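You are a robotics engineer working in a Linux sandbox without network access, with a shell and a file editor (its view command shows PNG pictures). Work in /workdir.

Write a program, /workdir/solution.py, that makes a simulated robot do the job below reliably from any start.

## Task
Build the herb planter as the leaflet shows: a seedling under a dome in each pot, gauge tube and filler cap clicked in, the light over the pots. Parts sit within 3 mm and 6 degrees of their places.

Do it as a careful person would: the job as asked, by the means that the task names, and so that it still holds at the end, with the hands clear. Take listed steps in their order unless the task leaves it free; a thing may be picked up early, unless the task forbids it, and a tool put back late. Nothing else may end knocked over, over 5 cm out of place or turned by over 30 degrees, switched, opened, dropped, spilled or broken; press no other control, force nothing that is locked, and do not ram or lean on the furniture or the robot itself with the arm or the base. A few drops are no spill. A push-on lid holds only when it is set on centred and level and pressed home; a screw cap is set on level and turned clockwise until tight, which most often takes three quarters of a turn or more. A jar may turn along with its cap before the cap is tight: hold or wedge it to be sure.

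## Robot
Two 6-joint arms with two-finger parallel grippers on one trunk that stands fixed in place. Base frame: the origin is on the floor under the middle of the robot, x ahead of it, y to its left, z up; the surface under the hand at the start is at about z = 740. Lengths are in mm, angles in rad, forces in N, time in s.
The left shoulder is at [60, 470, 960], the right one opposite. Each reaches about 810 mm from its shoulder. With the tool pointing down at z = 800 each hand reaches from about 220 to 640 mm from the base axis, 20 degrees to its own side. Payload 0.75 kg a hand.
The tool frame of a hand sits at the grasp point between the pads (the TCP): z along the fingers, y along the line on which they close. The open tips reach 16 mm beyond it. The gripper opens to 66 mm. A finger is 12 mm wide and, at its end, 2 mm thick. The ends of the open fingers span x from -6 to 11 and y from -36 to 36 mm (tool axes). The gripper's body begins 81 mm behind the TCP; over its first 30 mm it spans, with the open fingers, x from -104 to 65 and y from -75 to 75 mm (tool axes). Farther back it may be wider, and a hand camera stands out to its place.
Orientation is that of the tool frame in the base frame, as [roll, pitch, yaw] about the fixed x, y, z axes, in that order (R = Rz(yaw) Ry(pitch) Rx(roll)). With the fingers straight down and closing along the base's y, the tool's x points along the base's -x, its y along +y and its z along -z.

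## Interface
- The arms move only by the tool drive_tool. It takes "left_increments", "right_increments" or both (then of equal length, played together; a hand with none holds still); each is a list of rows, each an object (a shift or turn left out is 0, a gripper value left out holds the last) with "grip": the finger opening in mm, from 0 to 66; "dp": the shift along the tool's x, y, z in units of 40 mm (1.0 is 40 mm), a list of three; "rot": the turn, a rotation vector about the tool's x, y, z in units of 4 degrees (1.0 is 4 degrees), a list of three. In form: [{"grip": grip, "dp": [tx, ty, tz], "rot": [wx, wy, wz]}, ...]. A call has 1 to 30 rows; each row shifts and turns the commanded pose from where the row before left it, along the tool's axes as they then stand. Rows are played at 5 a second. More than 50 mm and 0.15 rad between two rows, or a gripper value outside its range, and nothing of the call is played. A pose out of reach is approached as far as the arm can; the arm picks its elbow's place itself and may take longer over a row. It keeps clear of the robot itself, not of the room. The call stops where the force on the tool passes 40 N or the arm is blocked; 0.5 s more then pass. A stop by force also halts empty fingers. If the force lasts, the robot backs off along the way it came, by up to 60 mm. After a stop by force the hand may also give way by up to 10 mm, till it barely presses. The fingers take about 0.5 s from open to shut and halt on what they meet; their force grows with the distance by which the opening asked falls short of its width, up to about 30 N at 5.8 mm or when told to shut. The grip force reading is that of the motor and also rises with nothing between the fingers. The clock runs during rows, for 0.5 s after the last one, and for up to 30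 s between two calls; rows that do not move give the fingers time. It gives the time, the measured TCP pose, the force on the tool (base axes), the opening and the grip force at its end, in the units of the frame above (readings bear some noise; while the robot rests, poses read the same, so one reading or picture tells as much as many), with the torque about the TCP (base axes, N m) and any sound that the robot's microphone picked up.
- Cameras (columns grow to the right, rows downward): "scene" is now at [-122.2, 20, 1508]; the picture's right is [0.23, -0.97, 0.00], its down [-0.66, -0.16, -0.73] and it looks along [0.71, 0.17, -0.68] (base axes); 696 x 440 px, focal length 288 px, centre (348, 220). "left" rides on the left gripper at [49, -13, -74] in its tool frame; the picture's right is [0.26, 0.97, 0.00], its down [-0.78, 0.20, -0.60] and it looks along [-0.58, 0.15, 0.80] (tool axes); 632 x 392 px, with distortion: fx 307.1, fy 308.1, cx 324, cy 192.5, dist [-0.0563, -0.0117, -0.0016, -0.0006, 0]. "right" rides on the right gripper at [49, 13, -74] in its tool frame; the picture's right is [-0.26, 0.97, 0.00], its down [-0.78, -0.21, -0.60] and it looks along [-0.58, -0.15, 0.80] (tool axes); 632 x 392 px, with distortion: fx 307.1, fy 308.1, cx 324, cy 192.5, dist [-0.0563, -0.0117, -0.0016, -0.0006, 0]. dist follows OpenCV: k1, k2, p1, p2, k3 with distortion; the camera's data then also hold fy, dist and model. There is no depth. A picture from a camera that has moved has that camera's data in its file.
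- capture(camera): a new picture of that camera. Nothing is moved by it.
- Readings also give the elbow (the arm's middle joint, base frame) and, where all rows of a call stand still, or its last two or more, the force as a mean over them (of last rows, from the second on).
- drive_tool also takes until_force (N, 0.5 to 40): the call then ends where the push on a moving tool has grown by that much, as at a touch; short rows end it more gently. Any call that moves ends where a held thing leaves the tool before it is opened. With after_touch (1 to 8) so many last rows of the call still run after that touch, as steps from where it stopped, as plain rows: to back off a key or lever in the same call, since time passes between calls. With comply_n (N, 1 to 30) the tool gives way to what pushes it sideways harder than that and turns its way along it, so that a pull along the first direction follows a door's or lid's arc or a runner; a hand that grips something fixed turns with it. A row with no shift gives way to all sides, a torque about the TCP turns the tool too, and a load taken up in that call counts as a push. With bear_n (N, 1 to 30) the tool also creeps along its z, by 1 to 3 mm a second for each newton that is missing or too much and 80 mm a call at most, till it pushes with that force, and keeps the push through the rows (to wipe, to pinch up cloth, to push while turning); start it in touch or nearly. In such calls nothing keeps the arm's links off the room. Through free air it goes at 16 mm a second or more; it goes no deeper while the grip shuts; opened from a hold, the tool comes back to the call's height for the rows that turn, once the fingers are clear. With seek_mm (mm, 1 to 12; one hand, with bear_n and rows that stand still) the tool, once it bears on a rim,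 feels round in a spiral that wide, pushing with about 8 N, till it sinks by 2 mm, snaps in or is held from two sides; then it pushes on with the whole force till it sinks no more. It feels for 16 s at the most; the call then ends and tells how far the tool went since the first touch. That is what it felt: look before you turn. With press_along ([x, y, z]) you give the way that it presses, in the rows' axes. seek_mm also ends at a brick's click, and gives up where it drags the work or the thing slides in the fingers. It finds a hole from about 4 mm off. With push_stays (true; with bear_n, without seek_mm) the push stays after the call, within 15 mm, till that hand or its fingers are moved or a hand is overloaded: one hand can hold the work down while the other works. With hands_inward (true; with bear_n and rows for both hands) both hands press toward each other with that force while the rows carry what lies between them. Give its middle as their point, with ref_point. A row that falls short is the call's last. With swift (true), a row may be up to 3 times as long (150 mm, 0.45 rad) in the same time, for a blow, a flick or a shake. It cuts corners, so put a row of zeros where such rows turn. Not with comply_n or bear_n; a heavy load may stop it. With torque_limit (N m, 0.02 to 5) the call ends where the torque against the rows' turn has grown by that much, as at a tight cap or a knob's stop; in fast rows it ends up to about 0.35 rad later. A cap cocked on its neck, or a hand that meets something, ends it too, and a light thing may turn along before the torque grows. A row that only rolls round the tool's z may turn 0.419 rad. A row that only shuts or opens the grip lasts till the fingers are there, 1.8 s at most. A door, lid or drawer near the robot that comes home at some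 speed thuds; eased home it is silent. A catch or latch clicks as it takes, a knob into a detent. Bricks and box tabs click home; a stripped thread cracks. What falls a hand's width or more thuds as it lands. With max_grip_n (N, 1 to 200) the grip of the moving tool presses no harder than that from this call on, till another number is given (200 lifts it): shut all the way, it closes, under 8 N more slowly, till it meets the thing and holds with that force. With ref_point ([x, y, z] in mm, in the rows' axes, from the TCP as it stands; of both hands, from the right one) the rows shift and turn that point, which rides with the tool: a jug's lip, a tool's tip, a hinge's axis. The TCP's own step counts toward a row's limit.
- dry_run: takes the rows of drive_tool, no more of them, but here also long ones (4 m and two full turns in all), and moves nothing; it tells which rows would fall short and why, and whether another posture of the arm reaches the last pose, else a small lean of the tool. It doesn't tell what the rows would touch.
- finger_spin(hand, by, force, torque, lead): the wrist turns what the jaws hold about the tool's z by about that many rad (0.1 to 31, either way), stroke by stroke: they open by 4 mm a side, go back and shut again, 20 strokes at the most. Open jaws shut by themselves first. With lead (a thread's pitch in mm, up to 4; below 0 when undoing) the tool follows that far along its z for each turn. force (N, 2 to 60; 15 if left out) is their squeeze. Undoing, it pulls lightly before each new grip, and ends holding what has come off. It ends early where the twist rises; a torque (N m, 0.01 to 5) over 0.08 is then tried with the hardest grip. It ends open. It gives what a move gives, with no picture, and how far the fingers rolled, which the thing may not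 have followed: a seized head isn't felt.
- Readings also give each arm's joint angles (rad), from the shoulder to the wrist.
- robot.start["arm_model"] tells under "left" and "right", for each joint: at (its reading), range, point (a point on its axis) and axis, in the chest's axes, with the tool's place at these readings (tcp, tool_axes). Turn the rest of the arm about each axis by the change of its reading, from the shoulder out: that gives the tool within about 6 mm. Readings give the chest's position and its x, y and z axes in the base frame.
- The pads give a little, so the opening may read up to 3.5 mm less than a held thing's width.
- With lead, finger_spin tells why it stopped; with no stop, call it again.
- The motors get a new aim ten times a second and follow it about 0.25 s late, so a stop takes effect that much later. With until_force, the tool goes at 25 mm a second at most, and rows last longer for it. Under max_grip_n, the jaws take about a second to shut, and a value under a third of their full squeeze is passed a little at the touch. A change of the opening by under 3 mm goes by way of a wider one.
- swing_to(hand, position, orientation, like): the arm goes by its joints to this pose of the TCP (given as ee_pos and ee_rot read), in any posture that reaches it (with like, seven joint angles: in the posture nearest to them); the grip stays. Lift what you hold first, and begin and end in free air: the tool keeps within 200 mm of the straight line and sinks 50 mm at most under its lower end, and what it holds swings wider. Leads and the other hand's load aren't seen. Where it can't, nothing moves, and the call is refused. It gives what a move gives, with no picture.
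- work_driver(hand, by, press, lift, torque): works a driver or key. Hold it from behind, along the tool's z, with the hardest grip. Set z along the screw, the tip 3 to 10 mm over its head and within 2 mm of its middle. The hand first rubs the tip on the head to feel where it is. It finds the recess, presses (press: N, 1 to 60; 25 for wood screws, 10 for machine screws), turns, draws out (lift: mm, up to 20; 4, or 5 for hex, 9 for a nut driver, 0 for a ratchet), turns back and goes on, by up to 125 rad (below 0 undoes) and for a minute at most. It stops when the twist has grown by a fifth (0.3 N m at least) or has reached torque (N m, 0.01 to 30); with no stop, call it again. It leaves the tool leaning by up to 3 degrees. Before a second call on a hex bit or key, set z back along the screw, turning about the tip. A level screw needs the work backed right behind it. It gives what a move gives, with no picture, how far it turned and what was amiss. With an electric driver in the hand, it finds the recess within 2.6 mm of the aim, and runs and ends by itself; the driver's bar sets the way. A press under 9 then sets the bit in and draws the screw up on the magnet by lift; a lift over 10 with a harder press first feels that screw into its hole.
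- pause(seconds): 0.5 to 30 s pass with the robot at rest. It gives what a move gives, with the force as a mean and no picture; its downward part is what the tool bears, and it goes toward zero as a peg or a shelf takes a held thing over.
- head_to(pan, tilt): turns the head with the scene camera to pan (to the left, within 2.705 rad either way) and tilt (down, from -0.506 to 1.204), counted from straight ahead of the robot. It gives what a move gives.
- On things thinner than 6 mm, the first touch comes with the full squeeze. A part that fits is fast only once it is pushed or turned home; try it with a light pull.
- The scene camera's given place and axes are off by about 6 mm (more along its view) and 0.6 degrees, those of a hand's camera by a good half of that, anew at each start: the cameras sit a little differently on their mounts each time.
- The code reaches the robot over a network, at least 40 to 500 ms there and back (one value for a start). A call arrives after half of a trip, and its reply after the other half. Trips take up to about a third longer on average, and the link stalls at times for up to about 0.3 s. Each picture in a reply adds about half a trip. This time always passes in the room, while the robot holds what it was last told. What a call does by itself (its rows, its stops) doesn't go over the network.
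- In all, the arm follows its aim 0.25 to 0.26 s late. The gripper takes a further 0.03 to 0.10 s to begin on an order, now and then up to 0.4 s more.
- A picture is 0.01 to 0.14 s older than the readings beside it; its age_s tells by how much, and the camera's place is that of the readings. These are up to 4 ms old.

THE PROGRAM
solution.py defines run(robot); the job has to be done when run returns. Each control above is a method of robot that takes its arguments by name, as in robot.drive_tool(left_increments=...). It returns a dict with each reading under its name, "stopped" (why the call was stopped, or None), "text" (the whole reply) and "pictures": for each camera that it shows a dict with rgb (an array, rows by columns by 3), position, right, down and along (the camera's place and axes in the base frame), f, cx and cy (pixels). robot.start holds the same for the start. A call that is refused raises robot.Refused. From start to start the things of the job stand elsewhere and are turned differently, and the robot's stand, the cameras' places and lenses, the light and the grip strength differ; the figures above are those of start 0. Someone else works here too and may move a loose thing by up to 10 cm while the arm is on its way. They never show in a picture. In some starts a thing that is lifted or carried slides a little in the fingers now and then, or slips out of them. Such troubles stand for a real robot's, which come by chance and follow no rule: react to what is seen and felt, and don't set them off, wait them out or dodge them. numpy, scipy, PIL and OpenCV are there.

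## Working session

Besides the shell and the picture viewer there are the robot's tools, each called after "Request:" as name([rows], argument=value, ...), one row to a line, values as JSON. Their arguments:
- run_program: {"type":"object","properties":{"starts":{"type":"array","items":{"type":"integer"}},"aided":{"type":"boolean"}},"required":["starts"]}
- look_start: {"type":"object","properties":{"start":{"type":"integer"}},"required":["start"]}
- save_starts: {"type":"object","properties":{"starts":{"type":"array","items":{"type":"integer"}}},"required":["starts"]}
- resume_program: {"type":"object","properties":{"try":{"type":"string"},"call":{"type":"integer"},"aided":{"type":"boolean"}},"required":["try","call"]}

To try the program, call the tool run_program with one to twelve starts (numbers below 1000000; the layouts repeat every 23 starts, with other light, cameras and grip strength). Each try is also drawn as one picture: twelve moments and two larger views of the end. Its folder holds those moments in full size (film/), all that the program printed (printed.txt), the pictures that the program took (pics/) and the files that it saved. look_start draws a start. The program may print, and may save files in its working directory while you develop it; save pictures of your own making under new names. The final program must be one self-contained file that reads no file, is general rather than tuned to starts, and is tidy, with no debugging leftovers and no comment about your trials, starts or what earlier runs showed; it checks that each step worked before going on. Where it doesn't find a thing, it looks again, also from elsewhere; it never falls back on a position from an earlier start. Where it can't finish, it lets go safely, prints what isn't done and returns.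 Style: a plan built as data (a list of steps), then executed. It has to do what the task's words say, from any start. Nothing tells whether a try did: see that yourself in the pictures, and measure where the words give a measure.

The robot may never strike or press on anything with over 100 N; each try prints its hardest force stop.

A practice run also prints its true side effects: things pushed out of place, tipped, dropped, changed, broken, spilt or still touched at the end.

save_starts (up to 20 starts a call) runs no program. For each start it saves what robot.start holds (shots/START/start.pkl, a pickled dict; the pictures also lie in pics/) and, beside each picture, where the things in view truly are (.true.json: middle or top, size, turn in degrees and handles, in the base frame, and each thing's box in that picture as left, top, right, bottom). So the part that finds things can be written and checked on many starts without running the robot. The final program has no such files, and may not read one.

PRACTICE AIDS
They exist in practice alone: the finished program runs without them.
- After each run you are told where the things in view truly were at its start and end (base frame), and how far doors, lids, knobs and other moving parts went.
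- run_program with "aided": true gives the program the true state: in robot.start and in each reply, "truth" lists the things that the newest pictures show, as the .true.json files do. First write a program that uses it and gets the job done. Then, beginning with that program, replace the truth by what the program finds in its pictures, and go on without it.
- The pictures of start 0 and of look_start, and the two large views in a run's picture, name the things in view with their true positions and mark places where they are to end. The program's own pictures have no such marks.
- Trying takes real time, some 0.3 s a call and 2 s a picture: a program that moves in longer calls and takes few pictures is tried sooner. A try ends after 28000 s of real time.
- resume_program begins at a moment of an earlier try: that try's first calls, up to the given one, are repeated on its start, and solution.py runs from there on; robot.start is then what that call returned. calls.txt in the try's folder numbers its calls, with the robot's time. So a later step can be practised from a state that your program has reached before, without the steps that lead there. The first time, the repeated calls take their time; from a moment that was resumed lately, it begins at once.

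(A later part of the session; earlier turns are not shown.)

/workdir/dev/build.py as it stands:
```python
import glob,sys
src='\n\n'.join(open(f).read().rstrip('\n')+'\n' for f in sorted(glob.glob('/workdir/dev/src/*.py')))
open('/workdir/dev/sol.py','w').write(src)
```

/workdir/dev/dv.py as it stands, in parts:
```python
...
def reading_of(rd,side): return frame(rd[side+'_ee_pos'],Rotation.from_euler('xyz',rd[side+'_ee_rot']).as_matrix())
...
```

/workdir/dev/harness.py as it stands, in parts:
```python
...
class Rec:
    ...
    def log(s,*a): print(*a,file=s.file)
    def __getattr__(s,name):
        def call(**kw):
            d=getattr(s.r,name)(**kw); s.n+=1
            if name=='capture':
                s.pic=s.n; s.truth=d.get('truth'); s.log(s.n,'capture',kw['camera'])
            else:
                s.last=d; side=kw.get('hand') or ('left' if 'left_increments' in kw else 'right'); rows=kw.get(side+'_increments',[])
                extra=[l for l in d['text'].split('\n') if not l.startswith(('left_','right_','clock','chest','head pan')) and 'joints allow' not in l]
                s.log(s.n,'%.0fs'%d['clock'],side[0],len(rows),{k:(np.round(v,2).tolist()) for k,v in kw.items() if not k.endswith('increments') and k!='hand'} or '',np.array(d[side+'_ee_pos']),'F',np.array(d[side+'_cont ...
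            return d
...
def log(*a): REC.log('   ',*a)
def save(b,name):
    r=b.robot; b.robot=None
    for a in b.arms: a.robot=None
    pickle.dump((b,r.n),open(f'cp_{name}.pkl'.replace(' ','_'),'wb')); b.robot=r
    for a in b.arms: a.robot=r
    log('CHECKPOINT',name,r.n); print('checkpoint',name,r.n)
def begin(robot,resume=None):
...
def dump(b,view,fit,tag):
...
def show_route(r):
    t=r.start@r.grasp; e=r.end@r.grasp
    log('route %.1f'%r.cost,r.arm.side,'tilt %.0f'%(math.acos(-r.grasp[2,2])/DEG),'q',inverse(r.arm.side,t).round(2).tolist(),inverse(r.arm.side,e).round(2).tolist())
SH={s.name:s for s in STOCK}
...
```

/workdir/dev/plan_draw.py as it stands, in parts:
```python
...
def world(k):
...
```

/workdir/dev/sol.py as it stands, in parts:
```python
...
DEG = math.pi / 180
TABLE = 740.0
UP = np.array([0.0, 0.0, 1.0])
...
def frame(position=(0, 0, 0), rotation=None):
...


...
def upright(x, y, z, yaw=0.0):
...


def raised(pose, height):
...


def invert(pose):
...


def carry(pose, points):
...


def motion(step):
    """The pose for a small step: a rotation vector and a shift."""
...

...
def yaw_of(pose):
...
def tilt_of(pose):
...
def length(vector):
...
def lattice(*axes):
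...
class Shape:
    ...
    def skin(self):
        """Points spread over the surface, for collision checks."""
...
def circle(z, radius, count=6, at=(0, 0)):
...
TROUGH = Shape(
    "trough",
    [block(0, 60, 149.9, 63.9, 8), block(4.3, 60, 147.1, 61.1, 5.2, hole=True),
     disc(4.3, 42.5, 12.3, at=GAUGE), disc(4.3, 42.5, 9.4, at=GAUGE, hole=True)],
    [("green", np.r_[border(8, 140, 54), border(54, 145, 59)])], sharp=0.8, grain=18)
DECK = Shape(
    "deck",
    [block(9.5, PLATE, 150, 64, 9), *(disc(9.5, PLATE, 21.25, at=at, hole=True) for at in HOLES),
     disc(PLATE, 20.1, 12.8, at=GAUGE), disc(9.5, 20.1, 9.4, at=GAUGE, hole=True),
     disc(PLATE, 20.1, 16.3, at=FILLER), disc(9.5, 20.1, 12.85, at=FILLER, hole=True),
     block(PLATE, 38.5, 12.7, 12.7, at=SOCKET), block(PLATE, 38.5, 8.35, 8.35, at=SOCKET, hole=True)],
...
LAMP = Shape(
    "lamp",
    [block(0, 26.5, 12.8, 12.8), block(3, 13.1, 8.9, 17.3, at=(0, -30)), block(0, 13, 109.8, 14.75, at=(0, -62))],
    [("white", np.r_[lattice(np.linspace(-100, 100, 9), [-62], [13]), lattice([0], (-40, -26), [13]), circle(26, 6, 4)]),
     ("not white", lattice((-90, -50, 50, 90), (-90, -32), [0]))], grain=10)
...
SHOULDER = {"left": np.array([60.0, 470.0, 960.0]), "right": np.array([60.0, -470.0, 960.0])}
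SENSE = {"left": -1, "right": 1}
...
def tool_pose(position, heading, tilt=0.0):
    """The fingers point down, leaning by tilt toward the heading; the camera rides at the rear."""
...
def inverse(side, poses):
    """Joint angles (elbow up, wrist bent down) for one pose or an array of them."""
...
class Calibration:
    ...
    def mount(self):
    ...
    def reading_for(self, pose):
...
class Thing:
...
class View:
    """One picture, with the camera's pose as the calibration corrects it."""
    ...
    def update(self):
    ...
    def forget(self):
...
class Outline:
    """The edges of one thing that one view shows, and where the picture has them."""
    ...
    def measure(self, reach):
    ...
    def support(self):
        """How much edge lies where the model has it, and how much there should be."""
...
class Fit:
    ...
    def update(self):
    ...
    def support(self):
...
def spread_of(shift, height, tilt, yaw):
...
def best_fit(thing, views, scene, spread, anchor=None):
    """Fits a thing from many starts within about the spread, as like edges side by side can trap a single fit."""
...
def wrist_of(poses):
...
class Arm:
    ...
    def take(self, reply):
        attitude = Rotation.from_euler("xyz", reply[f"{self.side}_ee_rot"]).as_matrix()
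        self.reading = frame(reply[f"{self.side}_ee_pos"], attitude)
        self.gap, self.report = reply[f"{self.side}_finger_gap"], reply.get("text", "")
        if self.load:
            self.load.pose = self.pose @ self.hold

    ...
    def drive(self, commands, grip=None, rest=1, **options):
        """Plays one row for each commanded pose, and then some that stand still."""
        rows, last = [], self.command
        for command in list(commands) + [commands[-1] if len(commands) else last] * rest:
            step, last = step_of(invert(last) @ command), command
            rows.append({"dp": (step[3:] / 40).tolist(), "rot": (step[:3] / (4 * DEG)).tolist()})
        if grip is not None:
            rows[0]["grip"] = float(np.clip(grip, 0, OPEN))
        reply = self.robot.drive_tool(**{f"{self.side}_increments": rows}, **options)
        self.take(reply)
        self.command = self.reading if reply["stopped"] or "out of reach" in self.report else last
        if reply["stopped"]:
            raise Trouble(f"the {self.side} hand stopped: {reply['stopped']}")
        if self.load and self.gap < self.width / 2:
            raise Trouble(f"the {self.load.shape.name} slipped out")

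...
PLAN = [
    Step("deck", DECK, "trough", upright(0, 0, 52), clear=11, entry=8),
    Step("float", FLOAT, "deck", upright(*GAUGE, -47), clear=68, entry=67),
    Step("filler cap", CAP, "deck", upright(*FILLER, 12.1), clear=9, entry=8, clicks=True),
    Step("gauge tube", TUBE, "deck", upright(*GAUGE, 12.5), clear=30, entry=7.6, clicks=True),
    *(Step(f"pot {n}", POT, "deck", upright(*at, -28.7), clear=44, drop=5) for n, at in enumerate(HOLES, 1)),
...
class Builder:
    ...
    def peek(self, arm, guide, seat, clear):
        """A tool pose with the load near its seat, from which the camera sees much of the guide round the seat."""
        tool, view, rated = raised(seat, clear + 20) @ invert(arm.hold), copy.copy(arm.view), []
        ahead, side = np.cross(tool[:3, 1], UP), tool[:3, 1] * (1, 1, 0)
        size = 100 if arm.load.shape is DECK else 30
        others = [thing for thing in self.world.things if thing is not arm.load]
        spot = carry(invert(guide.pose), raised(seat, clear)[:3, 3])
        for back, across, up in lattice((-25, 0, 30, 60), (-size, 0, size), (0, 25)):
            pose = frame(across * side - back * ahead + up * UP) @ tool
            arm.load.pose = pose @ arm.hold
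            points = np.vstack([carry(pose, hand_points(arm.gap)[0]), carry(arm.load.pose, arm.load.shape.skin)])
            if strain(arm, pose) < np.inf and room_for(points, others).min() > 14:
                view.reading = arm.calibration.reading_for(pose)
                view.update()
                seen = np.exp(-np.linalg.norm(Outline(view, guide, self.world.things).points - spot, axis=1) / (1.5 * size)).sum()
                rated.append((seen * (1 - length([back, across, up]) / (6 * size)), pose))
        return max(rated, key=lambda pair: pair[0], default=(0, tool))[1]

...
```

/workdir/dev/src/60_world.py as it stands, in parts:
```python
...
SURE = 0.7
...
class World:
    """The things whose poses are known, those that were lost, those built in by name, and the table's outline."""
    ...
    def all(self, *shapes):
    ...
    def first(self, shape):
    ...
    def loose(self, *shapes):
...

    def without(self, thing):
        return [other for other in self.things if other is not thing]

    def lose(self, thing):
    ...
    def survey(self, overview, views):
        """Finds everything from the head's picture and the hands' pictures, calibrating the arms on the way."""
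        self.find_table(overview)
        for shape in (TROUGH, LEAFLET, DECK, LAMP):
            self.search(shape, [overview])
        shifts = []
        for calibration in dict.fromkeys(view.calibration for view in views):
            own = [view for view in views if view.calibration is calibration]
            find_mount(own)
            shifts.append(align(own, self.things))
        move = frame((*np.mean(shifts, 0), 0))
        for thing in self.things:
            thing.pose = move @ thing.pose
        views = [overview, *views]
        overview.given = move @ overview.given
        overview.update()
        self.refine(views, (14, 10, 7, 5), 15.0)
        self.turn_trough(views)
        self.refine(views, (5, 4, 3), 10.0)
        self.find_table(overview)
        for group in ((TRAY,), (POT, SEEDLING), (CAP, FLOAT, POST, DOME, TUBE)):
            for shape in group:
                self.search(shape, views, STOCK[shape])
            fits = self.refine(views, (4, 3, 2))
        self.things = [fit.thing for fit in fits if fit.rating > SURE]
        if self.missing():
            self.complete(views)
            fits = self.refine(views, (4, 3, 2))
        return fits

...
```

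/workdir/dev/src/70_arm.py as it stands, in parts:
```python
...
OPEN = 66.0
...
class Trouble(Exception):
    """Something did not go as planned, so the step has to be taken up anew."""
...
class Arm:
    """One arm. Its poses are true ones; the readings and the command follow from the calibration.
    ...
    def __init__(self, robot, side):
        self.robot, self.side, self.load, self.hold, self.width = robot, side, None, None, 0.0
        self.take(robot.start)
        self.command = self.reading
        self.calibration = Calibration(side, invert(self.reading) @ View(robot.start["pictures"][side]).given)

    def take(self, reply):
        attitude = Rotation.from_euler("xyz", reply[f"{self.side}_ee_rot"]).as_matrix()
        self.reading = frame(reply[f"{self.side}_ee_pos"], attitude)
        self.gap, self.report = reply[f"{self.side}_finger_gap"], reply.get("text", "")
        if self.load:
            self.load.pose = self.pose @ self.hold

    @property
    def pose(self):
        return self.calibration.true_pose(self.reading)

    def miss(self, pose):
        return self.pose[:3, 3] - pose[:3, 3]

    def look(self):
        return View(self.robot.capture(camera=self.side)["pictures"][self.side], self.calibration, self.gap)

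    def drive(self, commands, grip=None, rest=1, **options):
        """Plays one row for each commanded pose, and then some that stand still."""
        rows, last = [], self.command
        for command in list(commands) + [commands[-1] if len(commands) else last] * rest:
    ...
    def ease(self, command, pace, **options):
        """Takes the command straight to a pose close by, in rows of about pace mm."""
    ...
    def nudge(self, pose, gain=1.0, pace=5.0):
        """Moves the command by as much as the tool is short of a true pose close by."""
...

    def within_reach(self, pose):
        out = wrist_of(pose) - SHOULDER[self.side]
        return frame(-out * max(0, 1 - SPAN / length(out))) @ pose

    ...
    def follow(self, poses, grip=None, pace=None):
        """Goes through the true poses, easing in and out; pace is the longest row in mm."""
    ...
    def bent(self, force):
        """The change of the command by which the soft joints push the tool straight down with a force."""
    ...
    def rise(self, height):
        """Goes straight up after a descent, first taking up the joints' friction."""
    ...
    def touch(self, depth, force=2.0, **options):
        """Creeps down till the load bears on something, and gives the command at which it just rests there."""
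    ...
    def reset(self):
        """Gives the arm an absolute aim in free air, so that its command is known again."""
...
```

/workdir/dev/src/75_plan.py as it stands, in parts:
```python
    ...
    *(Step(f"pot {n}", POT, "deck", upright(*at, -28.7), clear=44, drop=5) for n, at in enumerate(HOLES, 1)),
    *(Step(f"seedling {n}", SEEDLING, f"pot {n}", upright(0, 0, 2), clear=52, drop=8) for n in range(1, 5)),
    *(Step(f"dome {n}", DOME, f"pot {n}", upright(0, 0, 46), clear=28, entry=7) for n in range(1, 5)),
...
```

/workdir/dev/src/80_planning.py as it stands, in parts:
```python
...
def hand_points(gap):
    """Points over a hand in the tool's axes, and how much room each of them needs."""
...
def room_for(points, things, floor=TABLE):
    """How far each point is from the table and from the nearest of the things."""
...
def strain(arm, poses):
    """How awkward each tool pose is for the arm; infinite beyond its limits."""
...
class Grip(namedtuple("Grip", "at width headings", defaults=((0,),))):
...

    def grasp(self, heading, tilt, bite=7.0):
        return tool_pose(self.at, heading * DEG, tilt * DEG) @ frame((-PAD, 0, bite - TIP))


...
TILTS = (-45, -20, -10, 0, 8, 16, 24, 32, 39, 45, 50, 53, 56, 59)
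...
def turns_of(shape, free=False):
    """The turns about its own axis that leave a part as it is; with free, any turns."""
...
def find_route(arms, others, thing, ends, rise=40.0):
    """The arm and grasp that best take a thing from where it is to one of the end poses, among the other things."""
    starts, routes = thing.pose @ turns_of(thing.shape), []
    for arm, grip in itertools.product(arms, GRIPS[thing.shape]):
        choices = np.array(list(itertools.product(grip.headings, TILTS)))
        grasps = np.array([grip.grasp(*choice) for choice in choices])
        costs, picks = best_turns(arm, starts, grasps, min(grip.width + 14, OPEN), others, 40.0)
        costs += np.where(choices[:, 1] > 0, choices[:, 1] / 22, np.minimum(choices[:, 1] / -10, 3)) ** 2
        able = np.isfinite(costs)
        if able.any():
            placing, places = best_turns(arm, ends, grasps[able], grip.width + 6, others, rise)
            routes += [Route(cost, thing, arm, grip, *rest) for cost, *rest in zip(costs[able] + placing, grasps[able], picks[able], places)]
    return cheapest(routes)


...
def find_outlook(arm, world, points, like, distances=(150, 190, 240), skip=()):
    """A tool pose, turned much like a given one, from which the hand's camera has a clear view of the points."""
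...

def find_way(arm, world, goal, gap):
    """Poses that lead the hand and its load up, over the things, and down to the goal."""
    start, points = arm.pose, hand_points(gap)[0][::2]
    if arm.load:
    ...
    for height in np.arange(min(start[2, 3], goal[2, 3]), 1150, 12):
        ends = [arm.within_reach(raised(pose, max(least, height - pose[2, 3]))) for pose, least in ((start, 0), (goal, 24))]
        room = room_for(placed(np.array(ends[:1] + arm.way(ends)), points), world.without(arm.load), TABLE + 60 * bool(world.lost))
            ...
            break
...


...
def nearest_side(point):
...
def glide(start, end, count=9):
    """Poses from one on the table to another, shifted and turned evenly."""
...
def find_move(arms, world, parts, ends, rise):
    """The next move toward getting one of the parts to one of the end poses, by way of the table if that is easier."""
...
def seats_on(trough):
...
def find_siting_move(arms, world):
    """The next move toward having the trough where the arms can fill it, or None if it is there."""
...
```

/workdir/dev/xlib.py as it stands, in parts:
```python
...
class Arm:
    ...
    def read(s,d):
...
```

```bash
cd /workdir/dev; cat > src/90_build.py <<'E'
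# ---------------------------------------------------------------- doing the job

# Where each hand looks from at first: x, y toward the other side, z, heading and tilt in degrees.
SURVEY = {
    "right": [(350, 0, 980, 40, 10), (370, -110, 1000, 110, -15), (460, -70, 980, 70, 15), (320, -80, 1000, 10, -15),
              (260, -210, 1030, 10, -10), (500, -170, 990, 70, 0), (470, -290, 980, -40, -10), (540, -370, 980, 40, -10),
              (440, -530, 1010, 110, -15), (370, -400, 1030, 20, -25)],
    "left": [(310, -180, 1040, 10, -20), (320, -50, 990, 10, -10), (400, -100, 980, 70, 10), (440, -140, 1010, 130, -25),
             (410, -360, 1050, 30, -25), (540, -440, 1020, -50, -20), (450, -450, 990, -30, -15), (400, -380, 980, -85, 5)]}
PARKED = (170, -560, 1020, -30, 0)
SEEN = 0.55
TRIES = 8
IN_HAND = np.array([1.5 * DEG, 4 * DEG, 1.0 * DEG, 2.0, 0.4, 2.0])


def sided(side, x, y, z, heading, tilt):
    return tool_pose((x, SENSE[side] * y, z), SENSE[side] * heading * DEG, tilt * DEG)


class Builder:
    def __init__(self, robot):
        self.robot, self.world = robot, World()
        self.arms = [Arm(robot, side) for side in SURVEY]

    # ------------------------------------------------------------ moving and looking

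    def park(self, arm):
        parked = sided(arm.side, *PARKED)
        if length(arm.miss(parked)) > 60:
            arm.follow(find_way(arm, self.world, parked, arm.gap, 0))

    def go(self, arm, goal, gap=None):
        if goal is None:
            raise Trouble(f"the {arm.side} hand has no place to look from")
        for other in self.arms:
            if other is not arm:
                self.park(other)
        arm.follow(find_way(arm, self.world, goal, max(gap or 0, arm.gap)), gap)

    def survey(self):
        for arm in self.arms:
            arm.follow([sided(arm.side, *PARKED)], OPEN)
        self.robot.head_to(pan=0, tilt=0.85)
        overview, views = View(self.robot.capture(camera="scene")["pictures"]["scene"]), []
        for arm in self.arms:
            for spot in SURVEY[arm.side]:
                arm.follow([sided(arm.side, *spot)])
                views.append(arm.look())
            arm.follow([sided(arm.side, *PARKED)])
        self.world.survey(overview, views)
        self.world.built["trough"] = self.world.first(TROUGH)

    def refit(self, view, thing, shift=8.0):
        """Fits a resting thing to a picture, and leaves it as it was if that fails. What is built moves as one."""
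        before = thing.pose
        turning = 0.01 if thing.shape.round and tilt_of(before) < 0.2 else shift / thing.shape.radius / DEG
        fit = best_fit(thing, [view], self.world.things, spread_of(shift, 1.0, 0.15, turning))
        fit.step[[0, 1, 5] if fit.rating > SEEN else slice(None)] = 0
        fit.update()
        for other in self.world.built.values() if thing in self.world.built.values() else ():
            if other is not thing:
                other.pose = thing.pose @ invert(before) @ other.pose
        return fit

    def confirm(self, view, thing, shift=8.0):
        """Makes sure that a thing is where it is thought to be."""
        before = thing.pose
        if self.refit(view, thing, shift).rating < SEEN and self.refit(view, thing, 30.0).rating < SURE:
            self.world.lose(thing)
            raise Trouble(f"the {thing.shape.name} is not where it was")
        if np.abs(carry(thing.pose, thing.shape.skin) - carry(before, thing.shape.skin)).max() > shift + 6:
            raise Trouble(f"the {thing.shape.name} has moved")

    def fit_load(self, arm, view):
        """Finds how the load sits between the fingers: as it was gripped, or else wherever it has slid to."""
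        fits = []
        for hold, spread in ((arm.gripped, IN_HAND), (arm.hold, IN_HAND * (2, 4, 2, 4, 1, 4))):
            if not fits or fits[0].rating < SURE:
                arm.load.pose = view.tool @ hold
                fits.append(best_fit(arm.load, [view], self.world.things, spread, view.tool))
        fit = fits[-1] if fits[-1].rating > fits[0].rating + 0.1 else fits[0]
        fit.update()
        arm.hold = invert(view.tool) @ arm.load.pose
        return fit

    def look_at(self, arm, thing, like, points=None):
        """A picture of a thing, or of some points of it, from close by."""
        points = carry(thing.pose, thing.shape.skin[::5] if points is None else points)
        distances = np.array([150, 190, 240]) + 0.6 * np.ptp(points, axis=0).max()
        self.go(arm, find_outlook(arm, self.world, points, like, distances, [thing]))
        return arm.look()

    def peek(self, arm, guide, seat, clear):
        """A tool pose with the load near its seat, from which the camera sees much of the guide round the seat."""
        tool, view, rated = raised(seat, clear + 22) @ invert(arm.hold), copy.copy(arm.view), []
        view.gap, view.layers = arm.gap, {}
        ahead, side = np.cross(tool[:3, 1], UP), tool[:3, 1] * (1, 1, 0)
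        size = 100 if arm.load.shape is DECK else 30
        load, others = Thing(arm.load.shape, tool), self.world.without(arm.load)
        spot = carry(invert(guide.pose), raised(seat, clear)[:3, 3])
        for back, across, up in lattice((-25, 0, 30, 60), (-size, 0, size), (0, 25)):
            pose = frame(across * side - back * ahead + up * UP) @ tool
            load.pose = pose @ arm.hold
            points = np.vstack([carry(pose, hand_points(arm.gap)[0]), carry(load.pose, load.shape.skin)])
            if strain(arm, pose) < np.inf and room_for(points, others).min() > 14:
                view.reading = arm.calibration.reading_for(pose)
                view.update()
                seen = np.exp(-np.linalg.norm(Outline(view, guide, others + [load]).points - spot, axis=1) / (1.5 * size)).sum()
                rated.append((seen * (1 - length([back, across, up]) / (6 * size)), pose))
        return max(rated, key=lambda pair: pair[0], default=(0, tool))[1]

    # ------------------------------------------------------------ handling

    def pick(self, route):
        arm, thing, grip = route.arm, route.thing, route.grip
        thing.pose = route.start
        self.confirm(self.look_at(arm, thing, thing.pose @ route.grasp, circle(0, 12) + grip.at), thing)
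        above = carry(thing.pose, thing.shape.skin)[:, 2].max() - carry(thing.pose, grip.at)[2] + 20
        self.go(arm, raised(thing.pose @ route.grasp, above + 4), min(grip.width + 15, OPEN))
        arm.nudge(raised(thing.pose @ route.grasp, above))
        self.confirm(arm.look(), thing, 3.0)
        tool = thing.pose @ route.grasp
        arm.descend(tool, above - 6, 1.5)
        arm.nudge(raised(tool, 7))
        arm.descend(tool, 0, 0.8)
        arm.grip(0)
        if not -4.5 < arm.gap - grip.width < 2.5:
            raise Trouble(f"the fingers missed the {thing.shape.name}")
        arm.load, arm.width, arm.hold = thing, arm.gap, invert(arm.pose) @ thing.pose
        arm.hold[1, 3] -= carry(arm.hold, grip.at)[1]
        arm.gripped, arm.origin = arm.hold, thing.pose
        if thing.shape is not TROUGH:
            arm.rise(30)

    def release(self, arm, grip):
        thing, arm.load = arm.load, None
        arm.grip(grip.width + 8)
        arm.rise(min(60, carry(thing.pose, thing.shape.skin)[:, 2].max() - arm.pose[2, 3] + 30))
        arm.reset()

    def put_down(self, arm, grip, end):
        thing = arm.load
        self.go(arm, raised(end, 20) @ invert(arm.hold))
        self.fit_load(arm, arm.look())
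        arm.descend(end @ invert(arm.hold), 5, 3.0)
        arm.ease(arm.touch(5), 2)
        self.release(arm, grip)
        thing.pose = frame(thing.pose[:3, 3] * (1, 1, 0) + end[2, 3] * UP, end[:3, :3])

    def slide(self, arm, grip, end):
        trough, tool = arm.load, end @ invert(arm.hold)
        arm.follow(raised(glide(trough.pose, end), 8) @ invert(arm.hold), pace=8)
        arm.nudge(tool)
        arm.ease(arm.reading, 3)
        self.release(arm, grip._replace(width=10))
        trough.pose = upright(*trough.pose[:2, 3], TABLE, yaw_of(trough.pose))
        self.confirm(self.look_at(arm, trough, tool), trough, 30.0)

    def sight(self, arm, step, seat):
        """Looks at the load and at the planter, and gives the tool's pose for a seat in its guide's frame."""
        view, guide = arm.look(), self.world.built[step.on]
        self.fit_load(arm, view)
        fit = self.refit(view, self.world.base)
        if step.shape is LAMP:
            fit = best_fit(guide, [view], self.world.things, spread_of(0.3, 0.3, 1.0, 1.0))
            dump(self, view, fit, "guide")
        return guide.pose @ seat @ invert(arm.hold), fit

    def insert(self, step, route):
        arm, guide = route.arm, self.world.built[step.on]
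        seat = invert(guide.pose) @ raised(route.end, -step.drop)
        self.go(arm, self.peek(arm, guide if step.shape is LAMP else self.world.base, guide.pose @ seat, step.clear))
        tool, fit = self.sight(arm, step, seat)
        if fit.rating < SEEN:
            raise Trouble(f"the {step.on} is not where it was")
        self.go(arm, raised(tool, step.clear + 16))
        arm.nudge(raised(tool, step.clear + 12))
        tool = self.sight(arm, step, seat)[0]
        if step.entry < step.clear - 5:
            arm.descend(tool, step.clear + 2, 1.2)
            arm.nudge(raised(tool, step.entry + step.drop + 11))
        if step.drop:
            arm.descend(tool, step.drop, 1.0)
        else:
            self.seat(arm, step, seat, tool)
        self.release(arm, route.grip)
        route.thing.pose = guide.pose @ seat

    def seat(self, arm, step, seat, tool):
        """Feels the load into its seat, trying beside the aim if it stands on the rim."""
        for aside in (0 * UP, *circle(0, 1.2, 5)):
            arm.descend(frame(aside) @ tool, step.entry + 2.5, 0.5)
            rest = arm.touch(step.entry + 3)
            log("touched", arm.miss(tool))
            for force in (10, 16, 22) if step.clicks else (5,):
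                if step.clicks or arm.miss(tool)[2] > 3:
                    height = arm.reading[2, 3]
                    arm.ease(arm.bent(force) @ rest, 3, rest=3)
                    clicked = "snap" in arm.report
                    log("pressed", force, arm.miss(tool))
                    rest = raised(rest, min(0, arm.reading[2, 3] - height))
                    if clicked:
                        break
            arm.ease(rest, 4)
            log("rested", arm.miss(tool))
            if arm.miss(tool)[2] < 3.5:
                return
            self.sight(arm, step, seat)
            arm.rise(step.entry + 22 - arm.miss(tool)[2])
            arm.reset()
            arm.nudge(raised(tool, step.entry + 12))
            tool = self.sight(arm, step, seat)[0]
        raise Trouble(f"the {step.name} does not go into its seat")

    def verify(self, step, route):
        thing = route.thing
        self.world.built[step.name] = thing
        view = self.look_at(route.arm, thing, thing.pose @ route.grasp)
        self.refit(view, self.world.base)
        seat = thing.pose
        dump(self, view, best_fit(thing, [view], self.world.things, spread_of(0.3, 0.3, 0.3, 0.3)), "seated")
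        thing.pose = seat
        dump(self, view, best_fit(thing, [view], self.world.things, spread_of(2, 3, 3, 2)), "free")
        thing.pose = seat

    # ------------------------------------------------------------ the steps

    def site_trough(self):
        """Makes one move toward having the trough within good reach, and tells whether it is there."""
        route = find_siting_move(self.arms, self.world)
        if route:
            show_route(route)
            self.pick(route)
            (self.slide if route.thing.shape is TROUGH else self.put_down)(route.arm, route.grip, route.end)
        return route is None

    def advance(self, step):
        """Makes one move toward a step, and tells whether the step is done."""
        seat = self.world.built[step.on].pose @ step.seat
        ends = raised(seat, step.drop) @ turns_of(step.shape)
        route = find_move(self.arms, self.world, self.world.loose(step.shape), ends, step.clear + 16 - step.drop)
        if not route:
            raise Trouble(f"no grasp takes the {step.name} to its seat")
        show_route(route)
        self.pick(route)
        if not route.final:
            self.put_down(route.arm, route.grip, route.end)
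            return False
        self.insert(step, route)
        self.verify(step, route)
        return True

    def in_order(self):
        """The plan's steps; of like ones, those first that lie farthest from the arm on the parts' side."""
        for shape, steps in itertools.groupby(PLAN, lambda step: step.shape):
            shoulder = SHOULDER[nearest_side(np.mean([thing.middle for thing in self.world.all(shape)], 0))]
            seats = seats_on(self.world.built["trough"].pose)
            yield from sorted(steps, key=lambda step: -length(seats[step.name][:3, 3] - shoulder))
E
python - <<'E'
import re
p='/workdir/dev/src/70_arm.py'; s=open(p).read()
s=s.replace('''        self.robot, self.side, self.load, self.hold, self.width = robot, side, None, None, 0.0
''','''        self.robot, self.side, self.width = robot, side, 0.0
        self.load = self.hold = self.gripped = self.origin = self.view = None
''')
s=s.replace('''        return View(self.robot.capture(camera=self.side)["pictures"][self.side], self.calibration, self.gap)
''','''        self.view = View(self.robot.capture(camera=self.side)["pictures"][self.side], self.calibration, self.gap)
        return self.view
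''')
s=s.replace('''    def within_reach(self, pose):''','''    def descend(self, pose, height, tolerance):
        """Comes down to a height over a true pose in shrinking steps, which keeps the joints' friction taken up."""
        for _ in range(8):
            left = self.miss(pose)[2] - height
            if left < 1.0 and length(self.miss(pose)[:2]) < tolerance or left < -1.0 and length(self.miss(pose)[:2]) < 2 * tolerance:
                break
            near = length(self.miss(pose)[:2]) < tolerance
            self.nudge(raised(pose, height + left * (0.3 if left > 5 else 0.0 if near else 0.6)))

    def within_reach(self, pose):''')
open(p,'w').write(s)
p='/workdir/dev/src/60_world.py'; s=open(p).read()
s=s.replace('''    def without(self, thing):''','''    @property
    def base(self):
        """The part by which the planter is best seen."""
        return self.built.get("deck") or self.built["trough"]

    def without(self, thing):''')
open(p,'w').write(s)
p='/workdir/dev/src/80_planning.py'; s=open(p).read()
s=s.replace("def find_way(arm, world, goal, gap):","def find_way(arm, world, goal, gap, descent=24):").replace("((start, 0), (goal, 24))","((start, 0), (goal, descent))")
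s=s.replace('''        choices = np.array(list(itertools.product(grip.headings, TILTS)))
''','''        choices = lattice(grip.headings, TILTS, [7.0] if tilt_of(thing.pose) < 0.5 else [7.0, 2.0])
''').replace('''np.minimum(choices[:, 1] / -10, 3)) ** 2
''','''np.minimum(choices[:, 1] / -10, 3)) ** 2 + 2 * (choices[:, 2] < 7)
''').replace("def grasp(self, heading, tilt, bite=7.0):","def grasp(self, heading, tilt, bite):")
open(p,'w').write(s)
p='/workdir/dev/harness.py'; s=open(p).read()
s=s.replace("    for a in b.arms: a.robot=None\n","    for a in b.arms:\n        a.robot=None\n        if a.view: a.view.forget()\n")
s=s.replace("log('route %.1f'%r.cost,","log('route %.1f'%r.cost,r.thing.shape.name,r.final,")
s+="sol.log,sol.dump,sol.show_route=log,dump,show_route\n"
open(p,'w').write(s)
E
python build.py; python t40.py 19
cat > ../solution.py <<'E'
import sys; sys.path.insert(0,'/workdir/dev')
from harness import *
import harness
def run(robot):
    b=begin(robot); b.survey(); save(b,'survey')
    for _ in range(6):
        if b.site_trough(): break
    save(b,'site')
    for step in b.in_order():
        for _ in range(4):
            if b.advance(step): break
        save(b,step.name)
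    for a in b.arms: b.park(a)
E
```

```text
19 52s 22 PO r0:0.0|FI r0:0.0|TR l0:0.5|TR l0:0.0|(350 52 -90) 43s|de l0:0.6|fl r0:0.0|fi r39:6.2|ga r53:8.7|po r32:4.8|po r16:1.9|po r8:0.4|po r39:5.9|se l32:4.4|se r24:3.3|se r24:3.7|se r39:5.6|do l16:0.8|do r16:1.4|do r8:0.3|do r24:2.6|po l8:0.2|la l8:0.3
```

```bash
cd /workdir/dev; ls ../shots | head -3; cat > mock.py <<'E'
# kinematic mock: perfect vision, checks limits and collisions
from plan_draw import *
import traceback
START=pickle.load(open('/workdir/shots/0/start.pkl','rb'))
class Refused(Exception): pass
class Mock:
    Refused=Refused
    def __init__(s):
        s.start=START; s.pose={k:reading_of(START,k) for k in SHOULDER}; s.gap={k:66. for k in SHOULDER}; s.width=0; s.floor=0; s.t=0; s.n=0; s.pics=0; s.b=None; s.target=None; s.worst=[]; s.tag=''
        s.mount={k:invert(s.pose[k])@View(START['pictures'][k]).given for k in SHOULDER}
    def reply(s,text=''):
        d={'stopped':None,'text':text}; s.n+=1
        for k in SHOULDER: d[k+'_ee_pos']=s.pose[k][:3,3]; d[k+'_ee_rot']=Rotation.from_matrix(s.pose[k][:3,:3]).as_euler('xyz'); d[k+'_finger_gap']=s.gap[k]
        return d
    def check(s,k):
        arm=[a for a in s.b.arms if a.side==k][0]; p=s.pose[k]; q=inverse(k,p)
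        span=length(wrist_of(p)-SHOULDER[k])
        if span>604 or q[1]>1.2217 or q[4]>2.2 or abs(q[[3,5]]).max()>3.05: s.worst.append((-99,s.tag,'limit',round(span),q.round(2).tolist()))
        others=[t for t in s.b.world.things if t is not arm.load and t is not s.target]
        r=room_for(carry(p,hand_points(s.gap[k])[0]),others).min()
        if r<0: s.worst.append((round(r,1),s.tag,'hand',p[:3,3].round().tolist()))
        if arm.load and arm.load.shape is not TROUGH:
            r=room_for(carry(p@arm.hold,arm.load.shape.skin),others).min()
            if r<-2.5 and not s.tag.startswith(('deck','lamp','gauge')): s.worst.append((round(r,1),s.tag,'load',p[:3,3].round().tolist()))
        if s.last is not None and abs(q-s.last).max()>.45: s.worst.append((-98,s.tag,'jump',(q-s.last).round(2).tolist(),q.round(2).tolist()))
        s.last=q
    def drive_tool(s,bear_n=None,press_along=None,**kw):
        k='left' if 'left_increments' in kw else 'right'; rows=kw[k+'_increments']; assert 1<=len(rows)<=30,len(rows); s.last=None
        for r in rows:
            dp,ro=np.array(r['dp'])*40,np.array(r['rot'])*4*DEG
            assert length(dp)<=50 and length(ro)<=.15,(dp,ro)
            s.pose[k]=s.pose[k]@motion(np.r_[ro,dp])
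            if 'grip' in r: s.gap[k]=r['grip'] or s.width
            if not s.pressing: s.check(k)
        if bear_n: s.pose[k]=raised(s.pose[k],-s.floor)
        s.t+=len(rows)*.2+.8
        return s.reply('snap')
    pressing=False
    def swing_to(s,hand,position,orientation): s.pose[hand]=frame(position,Rotation.from_euler('xyz',orientation).as_matrix()); s.t+=1.5; s.pressing=False; return s.reply()
    def capture(s,camera):
        p=dict(START['pictures'][camera]); c=s.pose[camera]@s.mount[camera]; s.pics+=1
        p.update(position=c[:3,3],right=c[:3,0],down=c[:3,1],along=c[:3,2]); return {'pictures':{camera:p}}
def perfect(thing,views,scene,spread,anchor=None):
    f=Fit(thing,spread,anchor); o=Outline(views[0],thing,scene)
    f.seen=o.measure(2).support()[1] if len(o.points) else 0; f.agreed=(f.seen+3)*thing.shape.sharp
    if f.seen<15: M.worst.append((0,M.tag,'little seen',thing.shape.name,round(f.seen)))
    return f
sol.best_fit=perfect; sol.log=sol.dump=lambda *a:None
def show_route(r):
    M.width=r.grip.width; M.target=r.thing; M.out.append('%s %s%d:%.0f'%(r.thing.shape.name[:2],r.arm.side[0],round(math.asin(-invert(r.grasp)[0,2])/DEG),r.cost))
sol.show_route=show_route
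def touch(arm,depth,force=2.0,**k):
    M.pressing=True; M.floor=depth-.5 if depth!=5 else 5; arm.drive([],rest=10,bear_n=2); arm.command=arm.reading; return arm.command
Arm.touch=touch; Arm.bent=lambda arm,f:np.eye(4)
for k in eval(sys.argv[1]):
    M=Mock(); M.out=[]; b=M.b=Builder(M); b.world=world(k); b.world.built['trough']=b.world.first(TROUGH); t0=time.time()
    try:
        for a in b.arms: M.pose[a.side]=a.command=a.reading=sided(a.side,*PARKED)
        M.tag='site'
        for _ in range(7):
            if b.site_trough(): break
        for step in b.in_order():
            M.tag=step.name
            for _ in range(4):
                if b.advance(step): break
        for a in b.arms: b.park(a)
    except Exception: traceback.print_exc(limit=-3)
    print(k,'cpu %.0f sim %.0f calls %d pics %d'%(time.time()-t0,M.t,M.n,M.pics),len(M.out),'|'.join(M.out) if len(sys.argv)>2 else '')
    seen=set()
    for w in sorted(M.worst,key=lambda w:w[0]):
        if w[1:3] not in seen: seen.add(w[1:3]); print('    ',*w,flush=True)
E
python mock.py "[0]" v
```

```text
0
1
10
0 cpu 50 sim 967 calls 466 pics 99 21 po r0:0|po l0:0|tr r16:1|de l8:1|fl r0:0|fi r24:3|ga r0:0|po l0:0|po r8:0|po r8:1|po r39:6|se r24:3|se r8:2|se r0:1|se r32:5|do r24:1|do r8:0|do r0:0|do r0:0|po l16:1|la l16:2
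     -0.6 seedling 1 hand [327.0, 99.0, 833.0]
     -0.6 seedling 4 hand [326.0, -117.0, 833.0]
     0 deck little seen trough 8
```

```bash
cd /workdir/dev; sed -i 's/clear=52, drop=8/clear=52, drop=10/' src/75_plan.py; sed -i 's/grasps\[able\], grip.width + 6,/grasps[able], grip.width + 8,/' src/80_planning.py; python build.py; nohup python mock.py "range(1,23)" > /tmp/mock.txt 2>&1 &
```

```text
(no output)
```

Request:
run_program(starts=[0], aided=true)

```text
start 0: the program crashed; ended at 309 s after 146 calls; force stops 0; side effects: none; picture: runs/022_start0/film.png
truly, at the start (base frame, mm): planter trough middle [522.0, -31.0, 770.0], turned -91.0 degrees; planter deck middle [480.0, 384.0, 763.0], turned 180.0 degrees; seedling pot middle [376.0, -125.0, 766.0], turned -120.0 degrees; basil seedling middle [608.0, -379.0, 780.0], turned -98.0 degrees; seedling dome middle [538.0, -281.0, 765.0], turned -110.0 degrees; seedling pot middle [752.0, -350.0, 766.0], turned -96.0 degrees; basil seedling middle [295.0, -207.0, 776.0], turned -163.0 degrees; seedling dome middle [522.0, -570.0, 761.0], turned 11.0 degrees; seedling pot middle [385.0, 115.0, 766.0], turned 65.0 degrees; basil seedling middle [407.0, -316.0, 780.0], turned 133.0 degrees; seedling dome middle [368.0, -250.0, 765.0], turned -9.0 degrees; seedling pot middle [618.0, -304.0, 770.0], turned 21.0 degrees; basil seedling middle [633.0, -111.0, 776.0], turned -130.0 degrees; seedling dome middle [426.0, -395.0, 765.0], turned -2.0 degrees; level float middle [568.0, -444.0, 788.0], turned -91.0 degrees; light post middle [604.0, 250.0, 809.0], turned -90.0 degrees
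truly, at the end (base frame, mm): planter trough middle [341.0, -12.0, 770.0], turned -89.0 degrees; planter deck middle [341.0, -11.0, 812.0], turned -89.0 degrees; seedling pot middle [516.0, -373.0, 770.0], turned -150.0 degrees; basil seedling middle [608.0, -379.0, 780.0], turned -98.0 degrees; seedling dome middle [538.0, -281.0, 765.0], turned -110.0 degrees; seedling pot middle [752.0, -350.0, 766.0], turned -96.0 degrees; basil seedling middle [295.0, -207.0, 776.0], turned -163.0 degrees; seedling dome middle [522.0, -570.0, 761.0], turned 11.0 degrees; seedling pot middle [322.0, 515.0, 766.0], turned 148.0 degrees; basil seedling middle [407.0, -316.0, 780.0], turned 133.0 degrees; seedling dome middle [368.0, -250.0, 765.0], turned -9.0 degrees; seedling pot middle [618.0, -304.0, 770.0], turned 21.0 degrees; basil seedling middle [633.0, -111.0, 776.0], turned -130.0 degrees; seedling dome middle [426.0, -395.0, 765.0], turned -2.0 degrees; level float middle [568.0, -444.0, 788.0], turned -91.0 degrees; light post middle [604.0, 250.0, 809.0], turned -90.0 degrees
checkpoint survey 42
checkpoint site 111
Traceback (most recent call last):
  File "solution.py", line 11, in run
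    if b.advance(step): break
       ~~~~~~~~~^^^^^^
  File "/workdir/dev/sol.py", line 1768, in advance
    self.verify(step, route)
    ~~~~~~~~~~~^^^^^^^^^^^^^
  File "/workdir/dev/sol.py", line 1739, in verify
    dump(self, view, best_fit(thing, [view], self.world.things, spread_of(0.3, 0.3, 0.3, 0.3)), "seated")
                     ~~~~~~~~^^^^^^^^^^^^^^^^^^^^^^^^^^^^^^^^^^^^^^^^^^^^^^^^^^^^^^^^^^^^^^^^^
  File "/workdir/dev/sol.py", line 827, in best_fit
    snap(fit, views, 0.5 * index * stray, scene=scene)
    ~~~~^^^^^^^^^^^^^^^^^^^^^^^^^^^^^^^^^^^^^^^^^^^^^^
  File "/workdir/dev/sol.py", line 809, in snap
    best = moves(climb(score, spread[free], 8, 50 * len(free))[None])
                 ~~~~~^^^^^^^^^^^^^^^^^^^^^^^^^^^^^^^^^^^^^^^^
  File "/workdir/dev/sol.py", line 788, in climb
    draws[0] = best
    ~~~~~^^^
IndexError: index 0 is out of bounds for axis 0 with size 0
```

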